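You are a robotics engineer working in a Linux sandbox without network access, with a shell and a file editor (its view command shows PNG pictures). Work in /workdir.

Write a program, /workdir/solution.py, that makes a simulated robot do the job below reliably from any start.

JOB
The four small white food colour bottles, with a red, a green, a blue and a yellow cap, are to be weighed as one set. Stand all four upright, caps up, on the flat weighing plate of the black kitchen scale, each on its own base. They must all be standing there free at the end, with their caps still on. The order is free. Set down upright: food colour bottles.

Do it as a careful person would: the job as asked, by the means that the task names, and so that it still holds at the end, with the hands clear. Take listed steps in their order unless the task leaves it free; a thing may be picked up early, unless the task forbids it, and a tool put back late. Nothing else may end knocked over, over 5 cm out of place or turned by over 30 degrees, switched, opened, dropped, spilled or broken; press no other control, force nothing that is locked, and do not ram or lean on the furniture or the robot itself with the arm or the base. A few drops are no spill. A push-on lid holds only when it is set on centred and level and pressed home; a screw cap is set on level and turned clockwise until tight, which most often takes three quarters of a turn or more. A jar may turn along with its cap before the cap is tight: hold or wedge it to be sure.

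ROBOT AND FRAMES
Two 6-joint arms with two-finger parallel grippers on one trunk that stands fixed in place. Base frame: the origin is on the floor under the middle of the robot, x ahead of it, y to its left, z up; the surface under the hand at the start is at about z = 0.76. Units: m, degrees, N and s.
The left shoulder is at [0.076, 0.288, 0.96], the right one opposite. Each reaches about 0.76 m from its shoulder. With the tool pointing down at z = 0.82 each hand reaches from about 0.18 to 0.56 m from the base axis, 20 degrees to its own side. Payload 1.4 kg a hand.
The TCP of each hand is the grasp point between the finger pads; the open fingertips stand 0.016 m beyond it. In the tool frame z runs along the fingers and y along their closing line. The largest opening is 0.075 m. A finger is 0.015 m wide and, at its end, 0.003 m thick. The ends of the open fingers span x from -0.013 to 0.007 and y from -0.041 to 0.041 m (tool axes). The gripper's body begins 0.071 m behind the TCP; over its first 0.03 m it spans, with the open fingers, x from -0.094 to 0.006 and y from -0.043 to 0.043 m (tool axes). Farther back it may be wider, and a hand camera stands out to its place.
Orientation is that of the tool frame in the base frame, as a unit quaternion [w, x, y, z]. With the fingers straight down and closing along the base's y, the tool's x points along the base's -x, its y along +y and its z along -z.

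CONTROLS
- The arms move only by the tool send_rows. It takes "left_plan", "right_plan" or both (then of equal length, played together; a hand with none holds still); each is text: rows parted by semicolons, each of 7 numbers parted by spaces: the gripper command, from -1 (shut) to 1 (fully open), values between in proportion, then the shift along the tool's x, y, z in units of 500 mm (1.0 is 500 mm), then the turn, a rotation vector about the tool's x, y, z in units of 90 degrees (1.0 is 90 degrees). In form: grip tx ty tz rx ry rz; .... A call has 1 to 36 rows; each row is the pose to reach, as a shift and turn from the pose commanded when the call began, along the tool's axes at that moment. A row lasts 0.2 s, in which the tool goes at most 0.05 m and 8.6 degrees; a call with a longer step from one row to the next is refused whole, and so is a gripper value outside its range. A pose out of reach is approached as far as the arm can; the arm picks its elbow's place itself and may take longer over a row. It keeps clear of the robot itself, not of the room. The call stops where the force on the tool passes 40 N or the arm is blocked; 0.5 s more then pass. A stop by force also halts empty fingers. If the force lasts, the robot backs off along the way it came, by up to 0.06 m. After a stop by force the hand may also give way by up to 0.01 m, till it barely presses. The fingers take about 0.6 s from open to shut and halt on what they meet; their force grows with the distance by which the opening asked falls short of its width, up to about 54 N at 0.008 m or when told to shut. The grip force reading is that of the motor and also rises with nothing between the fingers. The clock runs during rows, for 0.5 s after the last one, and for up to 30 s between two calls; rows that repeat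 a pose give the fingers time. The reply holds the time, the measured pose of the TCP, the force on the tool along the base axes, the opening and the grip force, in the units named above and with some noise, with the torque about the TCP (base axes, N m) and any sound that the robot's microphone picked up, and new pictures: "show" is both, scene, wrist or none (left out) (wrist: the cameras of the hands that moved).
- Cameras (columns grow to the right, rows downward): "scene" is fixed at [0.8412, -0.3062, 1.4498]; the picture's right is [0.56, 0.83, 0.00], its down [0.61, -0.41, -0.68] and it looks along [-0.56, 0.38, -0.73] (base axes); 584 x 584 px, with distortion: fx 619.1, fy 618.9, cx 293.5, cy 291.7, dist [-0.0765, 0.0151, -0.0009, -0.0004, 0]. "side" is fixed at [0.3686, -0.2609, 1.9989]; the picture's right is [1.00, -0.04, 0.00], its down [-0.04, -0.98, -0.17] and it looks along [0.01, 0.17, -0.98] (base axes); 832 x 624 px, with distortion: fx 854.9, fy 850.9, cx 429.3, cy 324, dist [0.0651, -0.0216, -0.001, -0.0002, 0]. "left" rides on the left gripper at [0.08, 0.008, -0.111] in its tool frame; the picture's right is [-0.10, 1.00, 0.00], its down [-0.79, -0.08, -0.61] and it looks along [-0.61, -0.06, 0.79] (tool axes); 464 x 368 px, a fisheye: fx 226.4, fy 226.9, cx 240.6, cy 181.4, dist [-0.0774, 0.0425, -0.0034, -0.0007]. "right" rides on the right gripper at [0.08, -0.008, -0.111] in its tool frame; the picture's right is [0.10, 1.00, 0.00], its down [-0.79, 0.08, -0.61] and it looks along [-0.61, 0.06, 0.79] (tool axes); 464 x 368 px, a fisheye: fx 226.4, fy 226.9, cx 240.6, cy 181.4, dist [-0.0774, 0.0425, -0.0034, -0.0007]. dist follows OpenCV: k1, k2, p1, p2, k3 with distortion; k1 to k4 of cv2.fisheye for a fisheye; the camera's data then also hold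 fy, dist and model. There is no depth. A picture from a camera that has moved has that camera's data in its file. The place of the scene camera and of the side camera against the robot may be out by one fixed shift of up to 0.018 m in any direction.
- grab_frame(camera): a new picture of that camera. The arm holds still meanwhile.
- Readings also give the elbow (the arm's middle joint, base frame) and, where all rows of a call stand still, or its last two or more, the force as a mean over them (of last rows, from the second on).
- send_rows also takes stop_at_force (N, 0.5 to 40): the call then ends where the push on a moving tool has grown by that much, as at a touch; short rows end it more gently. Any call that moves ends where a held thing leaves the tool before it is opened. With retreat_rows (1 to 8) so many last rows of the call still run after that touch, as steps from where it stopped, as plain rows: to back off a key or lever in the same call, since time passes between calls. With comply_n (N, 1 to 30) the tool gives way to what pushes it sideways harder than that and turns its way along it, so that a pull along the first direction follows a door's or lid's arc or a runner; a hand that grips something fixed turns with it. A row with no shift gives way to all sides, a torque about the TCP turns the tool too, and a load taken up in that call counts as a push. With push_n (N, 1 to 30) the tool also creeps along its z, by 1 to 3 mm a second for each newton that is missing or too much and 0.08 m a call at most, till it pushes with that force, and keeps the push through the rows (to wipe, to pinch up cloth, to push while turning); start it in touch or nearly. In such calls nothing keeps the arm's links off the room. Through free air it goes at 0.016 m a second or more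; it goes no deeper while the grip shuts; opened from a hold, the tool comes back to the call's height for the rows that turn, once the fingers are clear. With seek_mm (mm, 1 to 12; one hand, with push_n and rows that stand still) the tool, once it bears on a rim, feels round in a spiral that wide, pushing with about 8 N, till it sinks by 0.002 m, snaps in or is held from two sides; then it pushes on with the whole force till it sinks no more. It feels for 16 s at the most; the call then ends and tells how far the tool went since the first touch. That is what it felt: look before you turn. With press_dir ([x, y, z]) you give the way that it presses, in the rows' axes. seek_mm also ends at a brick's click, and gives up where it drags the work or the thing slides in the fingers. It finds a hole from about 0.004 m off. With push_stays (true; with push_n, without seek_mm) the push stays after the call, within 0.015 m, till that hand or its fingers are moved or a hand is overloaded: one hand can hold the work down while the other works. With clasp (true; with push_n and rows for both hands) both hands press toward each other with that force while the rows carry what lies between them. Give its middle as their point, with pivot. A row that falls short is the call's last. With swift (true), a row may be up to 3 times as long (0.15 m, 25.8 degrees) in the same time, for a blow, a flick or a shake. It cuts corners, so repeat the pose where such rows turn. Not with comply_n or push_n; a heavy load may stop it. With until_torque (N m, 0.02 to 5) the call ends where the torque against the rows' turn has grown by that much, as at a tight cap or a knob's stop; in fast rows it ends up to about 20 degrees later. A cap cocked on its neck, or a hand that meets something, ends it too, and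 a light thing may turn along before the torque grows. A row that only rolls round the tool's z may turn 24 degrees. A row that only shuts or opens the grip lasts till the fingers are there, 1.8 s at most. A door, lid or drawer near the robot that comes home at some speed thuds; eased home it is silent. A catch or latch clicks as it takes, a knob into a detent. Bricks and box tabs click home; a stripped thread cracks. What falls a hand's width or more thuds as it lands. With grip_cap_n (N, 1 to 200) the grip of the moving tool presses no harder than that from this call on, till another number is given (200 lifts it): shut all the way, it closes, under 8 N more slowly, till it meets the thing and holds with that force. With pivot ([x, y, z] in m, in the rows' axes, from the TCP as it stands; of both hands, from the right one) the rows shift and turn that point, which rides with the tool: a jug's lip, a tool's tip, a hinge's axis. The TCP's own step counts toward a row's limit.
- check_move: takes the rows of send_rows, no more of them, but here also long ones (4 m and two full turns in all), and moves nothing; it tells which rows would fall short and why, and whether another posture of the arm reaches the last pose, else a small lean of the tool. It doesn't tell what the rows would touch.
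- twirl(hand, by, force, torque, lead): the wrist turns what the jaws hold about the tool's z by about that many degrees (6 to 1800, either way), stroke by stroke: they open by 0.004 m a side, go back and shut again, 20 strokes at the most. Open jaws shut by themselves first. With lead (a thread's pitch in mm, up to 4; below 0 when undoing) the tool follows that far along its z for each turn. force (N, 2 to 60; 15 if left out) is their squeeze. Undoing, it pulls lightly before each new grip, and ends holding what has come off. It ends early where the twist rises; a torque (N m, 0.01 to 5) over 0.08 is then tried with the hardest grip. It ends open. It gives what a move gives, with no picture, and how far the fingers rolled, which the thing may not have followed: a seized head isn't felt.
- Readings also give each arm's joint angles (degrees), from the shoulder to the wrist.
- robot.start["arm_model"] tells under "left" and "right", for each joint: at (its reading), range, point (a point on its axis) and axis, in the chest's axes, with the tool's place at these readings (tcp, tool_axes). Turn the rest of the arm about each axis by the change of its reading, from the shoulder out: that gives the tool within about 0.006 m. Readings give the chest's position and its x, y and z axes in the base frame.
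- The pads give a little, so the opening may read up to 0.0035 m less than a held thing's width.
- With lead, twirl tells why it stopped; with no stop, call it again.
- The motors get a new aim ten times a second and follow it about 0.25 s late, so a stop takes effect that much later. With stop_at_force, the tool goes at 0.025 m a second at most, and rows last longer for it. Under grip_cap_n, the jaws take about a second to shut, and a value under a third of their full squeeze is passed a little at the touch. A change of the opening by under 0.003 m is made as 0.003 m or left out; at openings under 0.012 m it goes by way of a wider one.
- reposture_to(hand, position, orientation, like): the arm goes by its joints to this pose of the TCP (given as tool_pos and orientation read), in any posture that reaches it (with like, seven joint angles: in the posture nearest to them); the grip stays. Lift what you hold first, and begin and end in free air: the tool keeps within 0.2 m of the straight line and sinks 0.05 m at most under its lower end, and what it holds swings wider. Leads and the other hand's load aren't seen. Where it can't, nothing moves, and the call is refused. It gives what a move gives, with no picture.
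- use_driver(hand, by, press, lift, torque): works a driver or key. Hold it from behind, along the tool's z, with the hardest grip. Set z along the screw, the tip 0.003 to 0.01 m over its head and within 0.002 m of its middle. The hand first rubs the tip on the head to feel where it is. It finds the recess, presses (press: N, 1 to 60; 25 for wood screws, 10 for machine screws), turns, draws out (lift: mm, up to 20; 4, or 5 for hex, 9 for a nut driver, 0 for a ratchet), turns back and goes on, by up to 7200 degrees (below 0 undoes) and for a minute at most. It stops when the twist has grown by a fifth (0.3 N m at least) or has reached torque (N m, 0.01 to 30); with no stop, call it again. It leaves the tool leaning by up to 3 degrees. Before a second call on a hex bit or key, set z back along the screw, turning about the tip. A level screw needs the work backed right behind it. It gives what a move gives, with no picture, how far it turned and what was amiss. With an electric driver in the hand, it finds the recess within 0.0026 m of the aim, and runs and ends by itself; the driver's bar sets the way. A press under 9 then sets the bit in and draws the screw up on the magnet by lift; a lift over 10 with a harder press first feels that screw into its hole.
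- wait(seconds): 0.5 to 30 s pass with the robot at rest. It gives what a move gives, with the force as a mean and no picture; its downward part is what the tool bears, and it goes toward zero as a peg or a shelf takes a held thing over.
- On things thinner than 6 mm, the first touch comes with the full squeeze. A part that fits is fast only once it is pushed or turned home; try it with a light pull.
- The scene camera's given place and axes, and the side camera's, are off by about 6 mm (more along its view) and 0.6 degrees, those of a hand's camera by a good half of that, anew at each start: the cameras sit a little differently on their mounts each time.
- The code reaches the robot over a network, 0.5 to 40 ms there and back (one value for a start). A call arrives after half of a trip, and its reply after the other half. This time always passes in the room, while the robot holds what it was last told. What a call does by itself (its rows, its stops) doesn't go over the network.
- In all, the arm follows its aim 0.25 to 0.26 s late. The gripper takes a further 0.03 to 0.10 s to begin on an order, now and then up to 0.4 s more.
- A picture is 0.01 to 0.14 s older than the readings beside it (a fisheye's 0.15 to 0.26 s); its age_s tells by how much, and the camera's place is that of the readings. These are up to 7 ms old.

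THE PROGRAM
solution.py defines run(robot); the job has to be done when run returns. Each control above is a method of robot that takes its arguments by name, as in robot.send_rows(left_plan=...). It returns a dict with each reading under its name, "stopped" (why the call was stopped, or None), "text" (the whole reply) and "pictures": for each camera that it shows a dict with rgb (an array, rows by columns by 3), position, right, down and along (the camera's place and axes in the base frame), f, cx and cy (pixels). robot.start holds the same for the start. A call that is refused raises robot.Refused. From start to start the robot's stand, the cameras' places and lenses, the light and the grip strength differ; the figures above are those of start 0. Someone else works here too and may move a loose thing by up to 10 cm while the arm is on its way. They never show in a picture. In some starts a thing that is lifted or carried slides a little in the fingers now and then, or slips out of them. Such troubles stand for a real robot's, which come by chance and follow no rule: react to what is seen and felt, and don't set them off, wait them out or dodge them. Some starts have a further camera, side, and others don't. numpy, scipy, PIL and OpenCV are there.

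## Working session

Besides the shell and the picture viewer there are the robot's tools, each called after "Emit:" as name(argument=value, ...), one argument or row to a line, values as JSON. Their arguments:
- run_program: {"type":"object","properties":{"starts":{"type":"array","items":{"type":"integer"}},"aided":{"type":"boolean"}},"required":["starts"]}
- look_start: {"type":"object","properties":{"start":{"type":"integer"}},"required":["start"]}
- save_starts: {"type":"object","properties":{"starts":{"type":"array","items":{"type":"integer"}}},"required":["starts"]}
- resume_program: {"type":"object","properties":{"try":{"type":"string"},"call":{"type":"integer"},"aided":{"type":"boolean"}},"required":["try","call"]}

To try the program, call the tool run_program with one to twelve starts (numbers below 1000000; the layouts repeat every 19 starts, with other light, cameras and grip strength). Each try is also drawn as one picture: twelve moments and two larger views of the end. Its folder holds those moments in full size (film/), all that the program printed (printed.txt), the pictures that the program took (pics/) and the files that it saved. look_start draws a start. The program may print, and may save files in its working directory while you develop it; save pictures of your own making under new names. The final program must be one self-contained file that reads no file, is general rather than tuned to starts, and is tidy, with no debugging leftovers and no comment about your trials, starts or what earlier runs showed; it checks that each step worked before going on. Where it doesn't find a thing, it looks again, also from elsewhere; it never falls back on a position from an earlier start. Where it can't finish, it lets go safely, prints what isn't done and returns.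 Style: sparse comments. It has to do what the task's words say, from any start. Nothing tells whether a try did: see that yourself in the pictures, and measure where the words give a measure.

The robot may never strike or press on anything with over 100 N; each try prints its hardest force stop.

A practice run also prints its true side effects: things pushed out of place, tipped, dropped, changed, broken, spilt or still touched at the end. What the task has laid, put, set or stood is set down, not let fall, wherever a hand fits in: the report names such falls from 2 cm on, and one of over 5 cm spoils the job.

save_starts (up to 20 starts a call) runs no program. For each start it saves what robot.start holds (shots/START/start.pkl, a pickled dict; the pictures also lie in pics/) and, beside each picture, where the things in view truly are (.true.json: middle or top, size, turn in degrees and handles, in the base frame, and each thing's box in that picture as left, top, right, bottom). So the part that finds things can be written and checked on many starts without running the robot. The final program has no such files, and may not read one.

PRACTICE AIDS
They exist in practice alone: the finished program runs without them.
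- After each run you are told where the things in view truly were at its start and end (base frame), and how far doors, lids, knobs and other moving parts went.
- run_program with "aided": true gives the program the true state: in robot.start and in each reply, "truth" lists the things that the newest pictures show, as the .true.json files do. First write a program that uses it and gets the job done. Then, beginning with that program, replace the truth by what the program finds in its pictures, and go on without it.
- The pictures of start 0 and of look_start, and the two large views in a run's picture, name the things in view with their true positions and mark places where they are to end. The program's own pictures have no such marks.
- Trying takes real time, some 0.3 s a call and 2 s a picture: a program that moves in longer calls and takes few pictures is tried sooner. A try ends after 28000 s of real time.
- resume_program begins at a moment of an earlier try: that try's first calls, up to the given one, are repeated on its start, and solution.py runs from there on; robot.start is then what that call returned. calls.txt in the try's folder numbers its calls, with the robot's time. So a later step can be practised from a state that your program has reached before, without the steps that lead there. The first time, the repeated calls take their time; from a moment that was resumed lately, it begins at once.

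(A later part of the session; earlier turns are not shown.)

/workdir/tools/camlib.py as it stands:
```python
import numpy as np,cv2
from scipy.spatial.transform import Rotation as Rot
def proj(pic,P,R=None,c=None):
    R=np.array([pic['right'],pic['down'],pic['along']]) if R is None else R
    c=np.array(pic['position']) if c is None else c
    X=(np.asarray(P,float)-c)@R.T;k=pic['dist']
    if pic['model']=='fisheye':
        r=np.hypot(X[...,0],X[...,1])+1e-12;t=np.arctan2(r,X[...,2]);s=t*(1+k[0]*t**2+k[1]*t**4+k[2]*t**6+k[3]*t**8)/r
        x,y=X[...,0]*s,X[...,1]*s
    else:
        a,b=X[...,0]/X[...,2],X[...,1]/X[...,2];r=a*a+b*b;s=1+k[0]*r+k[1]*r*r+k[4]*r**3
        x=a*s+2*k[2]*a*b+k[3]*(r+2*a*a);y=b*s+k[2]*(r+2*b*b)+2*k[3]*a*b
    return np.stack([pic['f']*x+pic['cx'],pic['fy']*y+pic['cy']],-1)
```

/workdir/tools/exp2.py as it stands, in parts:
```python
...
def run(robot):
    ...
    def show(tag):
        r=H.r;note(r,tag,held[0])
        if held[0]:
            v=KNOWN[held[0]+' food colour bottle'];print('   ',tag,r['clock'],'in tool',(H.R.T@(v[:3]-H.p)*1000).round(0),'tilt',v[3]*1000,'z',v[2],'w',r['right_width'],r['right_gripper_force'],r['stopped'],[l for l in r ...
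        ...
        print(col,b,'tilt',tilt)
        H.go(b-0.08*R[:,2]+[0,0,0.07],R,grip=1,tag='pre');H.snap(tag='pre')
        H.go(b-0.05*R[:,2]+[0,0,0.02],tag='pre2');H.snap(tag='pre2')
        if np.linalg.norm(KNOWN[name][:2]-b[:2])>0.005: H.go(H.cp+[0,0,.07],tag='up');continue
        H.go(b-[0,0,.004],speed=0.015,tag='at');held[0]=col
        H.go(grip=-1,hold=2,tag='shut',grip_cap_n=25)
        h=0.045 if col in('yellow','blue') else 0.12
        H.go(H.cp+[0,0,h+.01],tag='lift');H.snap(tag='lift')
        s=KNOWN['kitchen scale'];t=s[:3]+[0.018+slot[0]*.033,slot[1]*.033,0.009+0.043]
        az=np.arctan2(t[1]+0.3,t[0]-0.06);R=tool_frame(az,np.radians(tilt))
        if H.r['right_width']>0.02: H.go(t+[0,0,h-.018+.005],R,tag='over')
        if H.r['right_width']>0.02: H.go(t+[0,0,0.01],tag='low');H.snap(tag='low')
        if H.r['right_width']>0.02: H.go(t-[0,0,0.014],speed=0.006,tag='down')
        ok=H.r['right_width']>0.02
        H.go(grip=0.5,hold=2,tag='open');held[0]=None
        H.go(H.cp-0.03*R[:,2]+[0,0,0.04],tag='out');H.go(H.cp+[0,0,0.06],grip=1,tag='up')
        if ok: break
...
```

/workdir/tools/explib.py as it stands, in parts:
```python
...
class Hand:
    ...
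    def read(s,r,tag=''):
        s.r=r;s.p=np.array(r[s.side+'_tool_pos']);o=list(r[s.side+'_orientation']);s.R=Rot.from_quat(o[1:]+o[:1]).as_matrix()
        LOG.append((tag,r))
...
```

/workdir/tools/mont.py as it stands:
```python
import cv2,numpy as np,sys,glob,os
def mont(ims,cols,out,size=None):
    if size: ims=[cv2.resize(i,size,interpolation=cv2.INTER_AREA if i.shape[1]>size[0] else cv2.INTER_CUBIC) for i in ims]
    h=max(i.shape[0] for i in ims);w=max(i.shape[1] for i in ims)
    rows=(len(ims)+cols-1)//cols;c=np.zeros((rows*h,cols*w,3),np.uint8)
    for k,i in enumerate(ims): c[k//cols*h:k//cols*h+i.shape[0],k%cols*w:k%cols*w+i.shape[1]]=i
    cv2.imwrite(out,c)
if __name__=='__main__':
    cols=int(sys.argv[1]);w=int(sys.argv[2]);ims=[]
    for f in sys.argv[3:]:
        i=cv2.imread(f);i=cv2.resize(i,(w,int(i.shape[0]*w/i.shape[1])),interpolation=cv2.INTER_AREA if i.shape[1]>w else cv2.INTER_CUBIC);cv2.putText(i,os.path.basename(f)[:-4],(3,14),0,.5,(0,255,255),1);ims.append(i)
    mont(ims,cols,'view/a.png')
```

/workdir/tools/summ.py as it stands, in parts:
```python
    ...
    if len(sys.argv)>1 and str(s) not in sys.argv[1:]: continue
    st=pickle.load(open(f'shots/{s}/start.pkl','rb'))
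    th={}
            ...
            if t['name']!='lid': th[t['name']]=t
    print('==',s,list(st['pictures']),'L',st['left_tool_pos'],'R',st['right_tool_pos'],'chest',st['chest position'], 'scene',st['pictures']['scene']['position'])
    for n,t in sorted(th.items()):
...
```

```bash
cd /workdir; python3 - <<'E'
import sys;sys.path.insert(0,'tools')
from camlib import *
from mont import mont
import pickle,json
ims=[]
for s,cam in ((9,'right'),(12,'scene'),(16,'scene'),(12,'side'),(17,'scene'),(5,'scene'),(4,'right'),(13,'scene')):
    st=pickle.load(open(f'shots/{s}/start.pkl','rb'));pic=st['pictures'][cam]
    c=[t for t in json.load(open(f'shots/{s}/pics/000_{cam}.true.json'))['things'] if t['name']=='kitchen scale'][0]['centre']
    y,x=np.meshgrid(np.arange(-130,130,.6),np.arange(-155,155,.6))
    P=np.stack([c[0]+x/1000,c[1]+y/1000,x*0+.778],-1);u=proj(pic,P).astype(np.float32)
    im=cv2.remap(pic['rgb'],u[...,0],u[...,1],cv2.INTER_CUBIC)[...,::-1].copy()
    f=lambda a,b:(int((b+130)/.6),int((a+155)/.6))
    cv2.rectangle(im,f(-110,-85),f(110,85),(0,255,0),1);cv2.putText(im,f'{s} {cam}',(3,14),0,.5,(0,0,255));ims.append(im)
mont(ims,4,'view/a.png')
# finger outline on plane x=0.006
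st=pickle.load(open('shots/9/start.pkl','rb'));pic=st['pictures']['right'];o=st['right_orientation'];R=Rot.from_quat(o[1:]+o[:1]).as_matrix();p=np.array(st['right_tool_pos'])
y,z=np.meshgrid(np.arange(-90,90,.3),np.arange(-110,30,.3));P=np.stack([y*0+5,y,z],-1)/1000@R.T+p;u=proj(pic,P).astype(np.float32)
a=cv2.remap(pic['rgb'],u[...,0],u[...,1],cv2.INTER_CUBIC)[...,::-1].copy();a=(255*(a/255.)**.6).astype(np.uint8)
for k in range(-80,90,10): cv2.line(a,(int((k+90)/.3),0),(int((k+90)/.3),470),(0,255,255) if k==0 else (0,130,130))
for k in range(-100,30,10): cv2.line(a,(0,int((k+110)/.3)),(600,int((k+110)/.3)),(0,255,255) if k==0 else (0,130,130))
ims=[a]
for s,h in ((13,'right'),(5,'right')):
    st=pickle.load(open(f'shots/{s}/start.pkl','rb'));pic=st['pictures']['scene'];o=st[h+'_orientation'];R=Rot.from_quat(o[1:]+o[:1]).as_matrix();p=np.array(st[h+'_tool_pos'])
    x,z=np.meshgrid(np.arange(130,-150,-.5),np.arange(-220,40,.5));P=np.stack([x,x*0-(40 if s==13 else 0),z],-1)/1000@R.T+p;u=proj(pic,P).astype(np.float32)
    a=cv2.remap(pic['rgb'],u[...,0],u[...,1],cv2.INTER_CUBIC)[...,::-1].copy();a=(255*(a/255.)**.5).astype(np.uint8)
    for k in range(-140,130,20): cv2.line(a,(int((130-k)/.5),0),(int((130-k)/.5),600),(0,255,255) if k==0 else (0,130,130))
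    for k in range(-220,40,20): cv2.line(a,(0,int((k+220)/.5)),(600,int((k+220)/.5)),(0,255,255) if k==0 else (0,130,130))
    ims.append(a)
mont(ims,3,'view/b.png')
E
```

```text
(no output)
```

View /workdir/view/a.png

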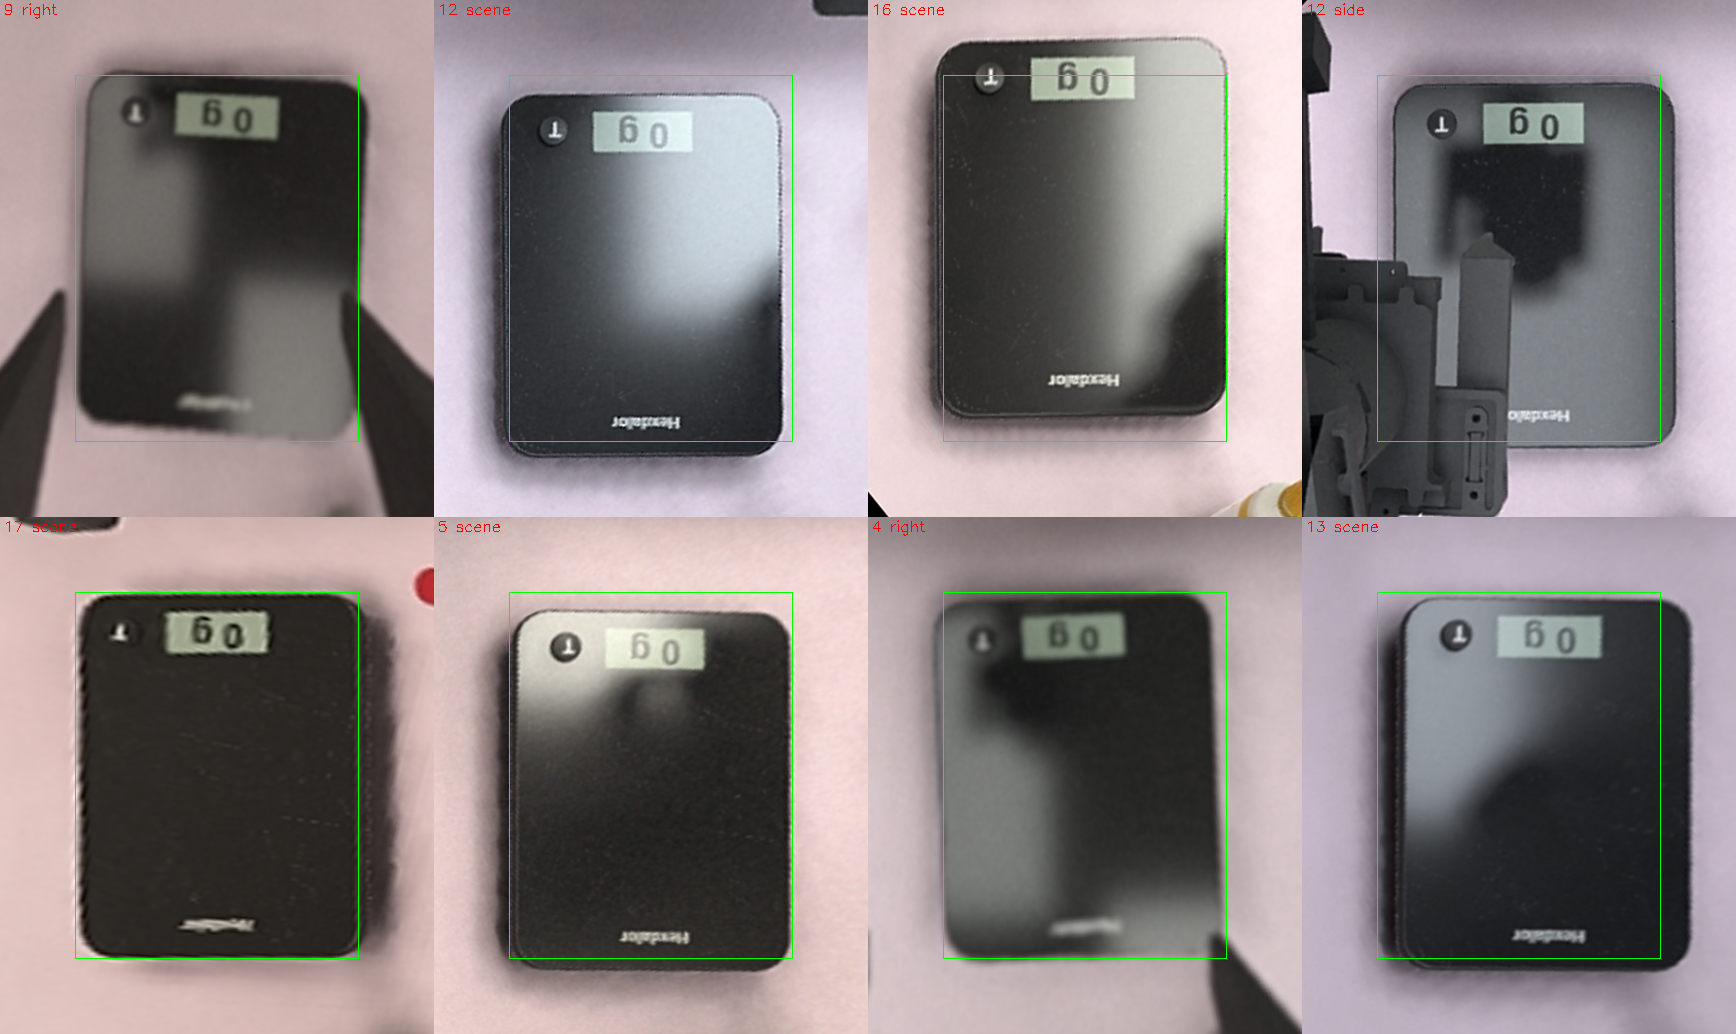

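View /workdir/view/b.png

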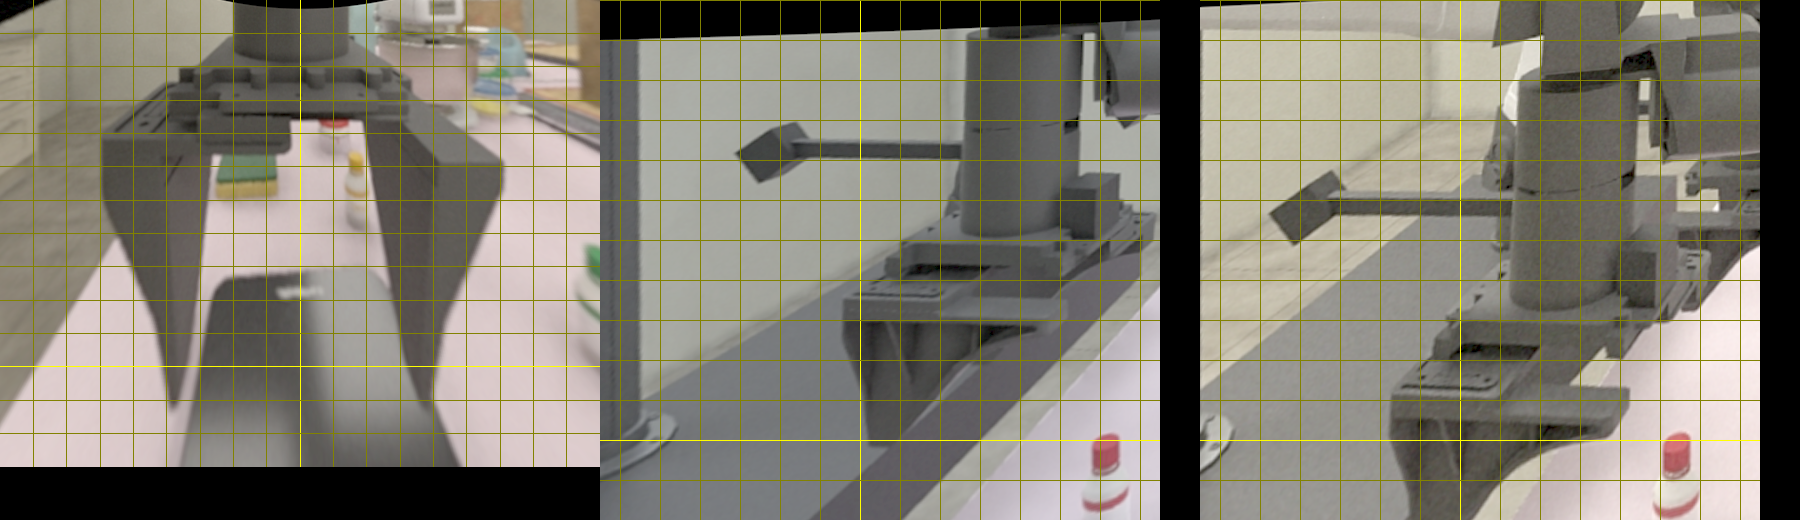

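```bash
cd /workdir; mkdir -p src; cat > src/a_head.py <<'E'
"""Stand the four food colour bottles on the weighing plate of the kitchen scale."""
import itertools
from dataclasses import dataclass

import cv2
import numpy as np
from scipy import ndimage
from scipy.spatial.transform import Rotation

UP = np.array([0.0, 0.0, 1.0])
TABLE_Z = 0.76

HUES = {'red': -3, 'green': 130, 'blue': -136, 'yellow': 45}
BODY_R, CAP_R = 0.016, 0.010
BAND_LOW, BAND_TOP, SHOULDER, CAP_MID, HEIGHT = 0.044, 0.051, 0.055, 0.078, 0.086

# The scale's own x axis runs from its display to its far end.
SCALE_HALF = np.array([0.1085, 0.083])
SCALE_CORNER, SCALE_HEIGHT = 0.02, 0.018
PLATE_Z = TABLE_Z + SCALE_HEIGHT
PLATE_MID, PLATE_HALF = np.array([0.018, 0.0]), np.array([0.070, 0.073])
DISPLAY_MID, DISPLAY_HALF = np.array([-0.086, 0.0]), np.array([0.0125, 0.030])


def norm(v):
    return np.linalg.norm(v, axis=-1)


def unit(v):
    return v / (norm(v)[..., None] + 1e-12)


def dot(a, b):
    return (a * b).sum(-1)


def heading(angle):
    return np.stack([np.cos(angle), np.sin(angle), np.zeros_like(angle, float)], -1)


def bearing(v):
    return np.arctan2(v[..., 1], v[..., 0])


def box_distance(xy, half, corner=0.0):
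    """Signed distance from a rounded box that is centred on the origin."""
    over = np.abs(xy) - half + corner
    return norm(np.maximum(over, 0)) + np.minimum(over.max(-1), 0) - corner


@dataclass
class Bottle:
    foot: np.ndarray
    axis: np.ndarray
    score: float = 1.0

    def at(self, height):
        return self.foot + height * self.axis

    @property
    def middle(self):
        return self.at(HEIGHT / 2)

    @property
    def upright(self):
        return self.axis[2] > 0.85


@dataclass
class Scale:
    top: np.ndarray
    yaw: float
    score: float = 1.0

    @property
    def axes(self):
        return heading(self.yaw + np.array([0, np.pi / 2]))

    def local(self, points):
        return (points - self.top) @ self.axes.T

    def world(self, xy):
        return self.top + xy @ self.axes

    def edge_distance(self, points):
        return box_distance(self.local(points), SCALE_HALF, SCALE_CORNER)

    def plate_margin(self, bottle):
        return -box_distance(self.local(bottle.foot) - PLATE_MID, PLATE_HALF) - BODY_R


E
cat > src/b_vision.py <<'E'
# ---------------------------------------------------------------- seeing

class View:
    """A picture with its camera model. `hidden` marks what the robot itself covers."""

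    def __init__(self, picture, shift=0.0, tcp=None):
        self.rgb = np.asarray(picture['rgb'], np.float32)[..., :3]
        self.eye = np.asarray(picture['position'], float) + shift
        self.axes = np.array([picture['right'], picture['down'], picture['along']], float)
        self.focal = np.array([picture['f'], picture.get('fy', picture['f'])], float)
        self.centre = np.array([picture['cx'], picture['cy']], float)
        self.dist = np.asarray(picture.get('dist', np.zeros(5)), float)
        self.fisheye = picture.get('model') == 'fisheye'
        self.tcp = tcp
        self.hidden = np.zeros(self.rgb.shape[:2], np.uint8)
        if self.fisheye:
            rows, cols = np.indices(self.hidden.shape)
            self.hidden[np.hypot(cols - self.centre[0], rows - self.centre[1]) > self.focal[0]] = 1

    def project(self, points):
        p = (points - self.eye) @ self.axes.T
        k = self.dist
        if self.fisheye:
            r = norm(p[..., :2]) + 1e-12
            t = np.minimum(np.arctan2(r, p[..., 2]), 1.6)
            t2 = t * t
            xy = p[..., :2] * (t * (1 + t2 * (k[0] + t2 * (k[1] + t2 * (k[2] + t2 * k[3])))) / r)[..., None]
        else:
            x, y = np.moveaxis(np.clip(p[..., :2] / np.maximum(p[..., 2:], 1e-3), -1.2, 1.2), -1, 0)
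            r2 = x * x + y * y
            gain = 1 + r2 * (k[0] + r2 * (k[1] + r2 * k[4]))
            xy = np.stack([x * gain + 2 * k[2] * x * y + k[3] * (r2 + 2 * x * x),
                           y * gain + 2 * k[3] * x * y + k[2] * (r2 + 2 * y * y)], -1)
        return xy * self.focal + self.centre

    def ray(self, pixel):
        xy = ((np.asarray(pixel, float) - self.centre) / self.focal).reshape(1, 1, 2)
        undo = cv2.fisheye.undistortPoints if self.fisheye else cv2.undistortPoints
        return unit(np.append(undo(xy, np.eye(3), self.dist), 1) @ self.axes)

    def slide_to(self, point, z):
        """The point of the same line of sight that lies at height z."""
        sight = point - self.eye
        return self.eye + sight * (z - self.eye[2]) / min(sight[2], -1e-3)

    def hide(self, centres, radii):
        ranges = norm(centres - self.eye)
        ahead = ((centres - self.eye) @ self.axes[2] > 0) & (ranges > radii + 0.01)
        sizes = self.focal[0] * radii / np.maximum(ranges, 1e-3)
        for (u, v), size in zip(self.project(centres[ahead]), sizes[ahead]):
            cv2.circle(self.hidden, (int(u), int(v)), int(size + 1), 1, -1)

    def shows(self, pixels):
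        return sample(self.hidden, pixels, outside=1, order=0) == 0

    def tint(self, colour):
        """Per pixel: a field that is linear across the colour's edges, and the colour's share."""
        r, g, b = np.moveaxis(self.rgb, -1, 0)
        chroma = (r - (g + b) / 2 + 0.866j * (g - b)) * np.exp(-1j * np.radians(HUES[colour]))
        amount = chroma.real - 0.8 * np.abs(chroma.imag)
        value = self.rgb.max(-1)
        return amount - 0.15 * value, np.clip((amount / (value + 12) - 0.13) / 0.15, 0, 1)


def sample(image, pixels, outside=0.0, order=1):
    return ndimage.map_coordinates(image, [pixels[..., 1], pixels[..., 0]], order=order, cval=outside)


def fit_outline(view, field, outline, prior, count, reaches, least_step, masked=False):
    """Fit the parameters of `outline` to the places where `field` falls off outward.

    outline(x) gives the points, the same nudged along the edge, and nudged outward.
    prior(x) gives residuals in standard deviations. Returns x, which points matched, which show.
    """
    x = np.zeros(count)
    for reach in reaches:
        pixels, ahead, beyond = view.project(outline(x))
        normals = unit((ahead - pixels)[:, ::-1] * [1, -1])
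        normals *= np.sign(dot(normals, beyond - pixels))[:, None]
        steps = np.arange(-reach - 1, reach + 1.01, 0.5)
        lines = pixels[:, None] + steps[:, None] * normals[:, None]
        profile = sample(field, lines, outside=np.nan)
        if masked:
            profile[~view.shows(lines)] = np.nan
        fall = profile[:, :-4] - profile[:, 4:]
        shown = np.isfinite(fall[:, fall.shape[1] // 2])
        fall = np.nan_to_num(fall)
        steps = steps[2:-2]
        peak = np.argmax(fall * (1 - 0.4 * np.abs(steps) / reach), 1).clip(1, len(steps) - 2)
        before, best, after = (fall[np.arange(len(peak)), peak + d] for d in (-1, 0, 1))
        offsets = steps[peak] + np.clip(0.25 * (after - before) / np.maximum(2 * best - before - after, 1e-6), -0.5, 0.5)
        found = shown & (best > least_step)
        nudges = x + 1e-4 * np.eye(count)
        slopes = np.array([dot(view.project(outline(n)[0]) - pixels, normals) for n in nudges]).T / 1e-4
        pull = prior(x)
        pull_slopes = np.array([prior(n) - pull for n in nudges]).T / 1e-4
        noise = max(0.6, reach / 4)
        change = np.zeros(count)
        for spread in (4, 2, 1.5, 1.5):
            weight = found / np.hypot(1, (offsets - slopes @ change) / (spread * noise)) ** 2 / noise
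            change = np.linalg.lstsq(np.vstack([slopes * weight[:, None], pull_slopes]),
                                     np.r_[offsets * weight, -pull], rcond=None)[0]
        x = x + change
    return x, found & (np.abs(offsets - slopes @ change) < 1.5), shown


def marks(radius, angles, heights, face=0):
    """Points on a bottle as (radius, angle from the side facing the camera, height, face).

    face 1 or -1: on the near or far side when seen from above the cap, swapped from below.
    """
    return np.array([(radius, np.radians(a), h, face) for a in angles for h in np.atleast_1d(heights)])


def edge_marks(points, along, outward):
    return np.stack([points, points + (*along, 0), points + (*outward, 0)])


ARC = (-66, -48, -30, -10, 10, 30, 48, 66)
ROUND, LENGTHWISE = (0, 0.02, 0), (0, 0, 1e-3)
BOTTLE_EDGES = np.concatenate([
    edge_marks(marks(CAP_R, (-86, 86), (0.073, 0.076, 0.079, 0.082)), LENGTHWISE, (1e-3, 0, 0)),
    edge_marks(marks(CAP_R - 0.0005, ARC[1:-1], HEIGHT, -1), ROUND, (1e-3, 0, 1e-3)),
    edge_marks(marks(BODY_R, (-85, 85), (0.046, 0.0475, 0.049)), LENGTHWISE, (1e-3, 0, 0)),
    edge_marks(marks(BODY_R, ARC, BAND_TOP), ROUND, (0, 0, 1e-3)),
    edge_marks(marks(BODY_R, ARC, BAND_LOW), ROUND, (0, 0, -1e-3))], 1)
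BOTTLE_PATCHES = [
    np.vstack([marks(0.007, (-90, 0, 90), (0.074, 0.082), 1), marks(0.007, (-45, 0, 45), 0.084, -1)]),
    np.vstack([marks(0.0135, (-90, 90), (0.074, 0.079, 0.084)), marks(0.013, (-50, 0, 50), 0.089, -1)]),
    marks(BODY_R, ARC, (BAND_LOW + BAND_TOP) / 2),
    np.vstack([marks(0.015, ARC[1:-1], 0.058), marks(BODY_R, ARC[1:-1], 0.038), marks(0.021, (-90, 90), 0.047)])]


def on_bottle(points, foot, axis, eye):
    foot, axis = foot[..., None, :], axis[..., None, :]
    sight = eye - foot - CAP_MID * axis
    rise = dot(sight, axis)[..., None]
    front = unit(sight - rise * axis)
    radius, angle, height, face = np.moveaxis(points[..., None], -2, 0)
    flip = np.where(face == 0, 1, face * np.sign(rise))
    return foot + height * axis + radius * (np.cos(angle) * flip * front + np.sin(angle) * np.cross(axis, front))


def bottle_scores(view, share, foot, axis):
    """How well a coloured cap and a coloured band on a white body show at these poses (0 to 1)."""
    cap, by_cap, band, by_band = (sample(share, view.project(on_bottle(patch, foot, axis, view.eye))).mean(-1)
                                  for patch in BOTTLE_PATCHES)
    return np.clip(cap - 0.7 * by_cap, 0, 1) * (0.4 + 0.6 * np.clip(band - by_band, -0.5, 1))


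def refine_bottle(view, tint, guess, height_sd, lean_sd):
    field, share = tint
    across = np.linalg.svd(guess.axis[None])[2][1:]
    sideways = np.cross(UP, guess.axis)

    def pose(x):
        axis = unit(guess.axis + x[3:] @ across)
        return guess.at(0.06) + x[:3] - 0.06 * axis, axis

    def prior(x):
        turn = x[3:] @ across
        return np.r_[x[:2] / 0.03, x[2] / height_sd, (turn - 0.8 * dot(turn, sideways) * sideways) / lean_sd]

    size = view.focal[0] / norm(guess.middle - view.eye)
    reaches = np.maximum(np.array([0.004, 0.003, 0.002, 0.001]) * size, 2).round()
    x = fit_outline(view, field, lambda x: on_bottle(BOTTLE_EDGES, *pose(x), view.eye), prior, 5, reaches, 8)[0]
    return Bottle(*pose(x), float(bottle_scores(view, share, *pose(x))))


def cap_spots(view, share):
    """Lines of sight to round spots of the colour, each with the range at which it has a cap's size."""
    depth = cv2.distanceTransform((cv2.blur(share, (3, 3)) > 0.5).astype(np.uint8), cv2.DIST_L2, cv2.DIST_MASK_PRECISE)
    peaks, count = ndimage.label((depth > 2) & (depth >= cv2.dilate(depth, np.ones((7, 7))) - 0.3))
    for index, box in enumerate(ndimage.find_objects(peaks), 1):
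        rows, cols = np.nonzero(peaks[box] == index)
        pixel = cols.mean() + box[1].start, rows.mean() + box[0].start
        yield view.ray(pixel), view.focal[0] * CAP_R / depth[box].max()


def find_bottles(view, colour):
    """The bottles of this colour that stand or lie at table height in the view, best first."""
    tint = view.tint(colour)
    axes = np.vstack([UP, heading(np.radians(np.arange(0, 360, 12)))])
    levels = TABLE_Z + np.where(axes[:, 2] > 0, CAP_MID, BODY_R)
    found = []
    for ray, reach in cap_spots(view, tint[1]):
        if view.tcp is None:
            ranges = (levels[:, None] + SCALE_HEIGHT / 2 - view.eye[2]) / min(ray[2], -0.01)
            likely = np.abs(np.log(ranges / reach)) < 0.45
        else:
            ranges = np.tile(reach * np.geomspace(0.66, 1.25, 12), (len(axes), 1))
            likely = np.abs(view.eye[2] + ranges * ray[2] - levels[:, None] - SCALE_HEIGHT / 2) < 0.025 + 0.11 * ranges
        caps = view.eye + ranges[..., None] * ray
        likely &= (caps[..., 0] > 0.1) & (norm(caps[..., :2]) < 0.95)
        for family in (axes[:, 2] > 0, axes[:, 2] == 0):
            which, step = np.nonzero(likely & family[:, None])
            if not len(which):
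                continue
            lifts = np.array([-0.002, 0.001, 0.004, 0.007])[:, None, None]
            feet = caps[which, step] + (lifts - CAP_MID) * axes[which]
            scores = bottle_scores(view, tint[1], feet, axes[which])
            lift, best = np.unravel_index(scores.argmax(), scores.shape)
            if scores.max() > 0.25:
                guess = Bottle(feet[lift, best], axes[which[best]])
                spread = (0.003, 0.01) if view.tcp is None else (0.03, 0.05)
                found.append(refine_bottle(view, tint, guess, spread[0], spread[1] if guess.upright else 0.05))
    return sorted(found, key=lambda bottle: -bottle.score)


E
cat > tools/data.py <<'E'
import pickle,json,glob,os,numpy as np
def starts(ids=None):
    for s in (ids or sorted(int(x) for x in os.listdir('shots'))):
        st=pickle.load(open(f'shots/{s}/start.pkl','rb'));th={}
        for f in glob.glob(f'shots/{s}/pics/*.true.json'):
            for t in json.load(open(f))['things']:
                if t['name']!='lid': th[t['name']]=t
        for cam,pic in st['pictures'].items():
            vis={t['name']:t.get('box') for t in json.load(open(f'shots/{s}/pics/000_{cam}.true.json'))['things']}
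            yield s,cam,pic,st,th,vis
E
cat > tools/tv1.py <<'E'
import sys,time;sys.path.insert(0,'tools')
exec(open('src/a_head.py').read()+open('src/b_vision.py').read())
from data import *
np.set_printoptions(precision=1,suppress=True,linewidth=200)
S={};t0=time.time();n=0
for s,cam,pic,st,th,vis in starts():
    v=View(pic,tcp=np.array(st[cam+'_tool_pos']) if cam in('left','right') else None);n+=1
    k='wrist' if v.tcp is not None else cam
    for c in HUES:
        name=c+' food colour bottle';t=np.array(th[name]['centre']);f=find_bottles(v,c)
        near=lambda b:np.linalg.norm(v.project(b.at(.078))-v.project(t+[0,0,.037]))<(32 if k=='wrist' else 30)
        good=[b for b in f if near(b) and b.upright];flip=[b for b in f if near(b) and not b.upright];bad=[b for b in f if not near(b)]
        S.setdefault(k,[]).append((s,c,good[0].score if good else 0,flip[0].score if flip else 0,bad[0].score if bad else 0,bool(vis.get(name))))
print('time',(time.time()-t0)/n)
np.set_printoptions(precision=2)
for k,v in S.items():
    a=np.array([x[2:] for x in v],float);print(k,'vis',a[:,3].sum(),'good pct',np.percentile(a[a[:,3]>0,0],[1,5,10,25,50,90]),'flip',np.percentile(a[:,1],[50,90,99,100]),'bad',np.percentile(a[:,2],[50,90,99,100]),'flip>good',((a[:,1]>a[:,0])&(a[:,1]>.45)).sum())
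    print('  ',[(x[0],x[1],round(x[2],2),round(x[3],2),round(x[4],2)) for x in v if (x[3]>x[2] and x[3]>.5) or x[4]>.45 or (k=='scene' and x[2]<.6)][:25])
E
python3 tools/tv1.py
```

```text
time 0.6087350768920703
scene vis 156.0 good pct [0.4  0.42 0.52 0.67 0.81 0.97] flip [0.42 0.5  0.52 0.58] bad [0.   0.34 0.47 0.5 ] flip>good 0
   [(1, 'yellow', 0.96, 0.4, 0.5), (3, 'green', 0.57, 0.39, 0), (4, 'green', 0.46, 0.4, 0), (4, 'blue', 0.4, 0.4, 0), (4, 'yellow', 0.52, 0.38, 0), (7, 'green', 0.4, 0.4, 0), (7, 'blue', 0.4, 0.4, 0), (8, 'blue', 0.6, 0.43, 0), (11, 'green', 0.52, 0.4, 0), (11, 'blue', 0.43, 0.4, 0), (11, 'yellow', 0.42, 0.35, 0), (14, 'green', 0.5, 0.29, 0), (14, 'blue', 0.56, 0.4, 0), (15, 'green', 0.55, 0.39, 0), (15, 'blue', 0.51, 0.4, 0), (18, 'yellow', 0.98, 0.44, 0.46), (19, 'green', 0.47, 0.38, 0), (19, 'blue', 0.43, 0.4, 0), (19, 'yellow', 0.53, 0.43, 0), (22, 'yellow', 0.99, 0.43, 0.48), (23, 'green', 0.58, 0.4, 0), (24, 'green', 0.54, 0.41, 0), (26, 'green', 0.39, 0.32, 0), (26, 'blue', 0.4, 0.4, 0), (27, 'green', 0.54, 0.38, 0)]
wrist vis 247.0 good pct [0.   0.   0.24 0.42 0.56 0.86] flip [0.4  0.46 0.5  0.55] bad [0.3  0.45 0.49 0.51] flip>good 3
   [(2, 'yellow', 0, 0, 0.47), (4, 'yellow', 0, 0, 0.46), (5, 'yellow', 0.76, 0.36, 0.48), (6, 'yellow', 0.74, 0.39, 0.47), (7, 'yellow', 0.82, 0.47, 0.48), (8, 'yellow', 0, 0, 0.47), (9, 'yellow', 0.85, 0.37, 0.48), (10, 'yellow', 0, 0, 0.49), (11, 'yellow', 0, 0, 0.47), (16, 'red', 0.94, 0.48, 0.48), (16, 'yellow', 0, 0, 0.49), (17, 'yellow', 0.87, 0.45, 0.49), (18, 'yellow', 0, 0.21, 0.46), (19, 'yellow', 0.54, 0.36, 0.47), (20, 'yellow', 0, 0, 0.48), (21, 'yellow', 0, 0, 0.48), (24, 'yellow', 0.76, 0.41, 0.48), (24, 'red', 0.74, 0.48, 0.47), (26, 'yellow', 0, 0, 0.48), (26, 'red', 0.64, 0.44, 0.47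), (27, 'yellow', 0.77, 0.38, 0.48), (27, 'yellow', 0.26, 0.46, 0.45), (28, 'yellow', 0.79, 0.38, 0.48), (30, 'yellow', 0.8, 0.46, 0.49), (32, 'yellow', 0.86, 0.37, 0.47)]
side vis 155.0 good pct [0.   0.31 0.4  0.4  0.4  0.59] flip [0.4  0.43 0.49 0.51] bad [0.   0.33 0.41 0.55] flip>good 0
   [(4, 'red', 0.62, 0.45, 0.55)]
```

```bash
cd /workdir; cat > tools/tv2.py <<'E'
import sys,time;sys.path.insert(0,'tools')
exec(open('src/a_head.py').read()+open('src/b_vision.py').read())
from data import *
from mont import mont
def crop(v,b,label,n=150):
    c=v.project(b.at(0.06));size=v.focal[0]*0.11/norm(b.middle-v.eye);k=n/size
    M=np.array([[k,0,n/2-k*c[0]],[0,k,n/2-k*c[1]]]);im=cv2.warpAffine(v.rgb[...,::-1].astype(np.uint8),M,(n,n),flags=cv2.INTER_CUBIC)
    for u in v.project(on_bottle(BOTTLE_EDGES[0],b.foot,b.axis,v.eye)): cv2.circle(im,tuple(int(q) for q in M@[*u,1]),1,(255,255,0),-1)
    cv2.putText(im,label,(2,12),0,.4,(0,0,0),3);cv2.putText(im,label,(2,12),0,.4,(255,255,255),1);return im
if __name__=='__main__':
  B=[];G=[]
  for s,cam,pic,st,th,vis in starts(range(int(sys.argv[1]),int(sys.argv[2]))):
    v=View(pic,tcp=np.array(st[cam+'_tool_pos']) if cam in('left','right') else None)
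    for c in HUES:
        name=c+' food colour bottle';t=np.array(th[name]['centre']);f=find_bottles(v,c)
        near=lambda b:np.linalg.norm(v.project(b.at(.078))-v.project(t+[0,0,.037]))<32
        for b in f:
            if not near(b): B.append((-b.score,len(B),crop(v,b,f'{s}{cam} {c[0]} {b.score:.2f}')))
        g=[b for b in f if near(b)]
        if g: G.append((g[0].score,len(G),crop(v,g[0],f'{s}{cam} {c[0]} {g[0].score:.2f}{"" if g[0].upright else "L"}')))
  G=sorted(G)
  mont([x[2] for x in sorted(B)[:48:2]]+[x[2] for x in G[:len(G)*2//3:len(G)//54][:36]],12,'view/a.png')
E
python3 tools/tv2.py 0 16
```

```text
(no output)
```

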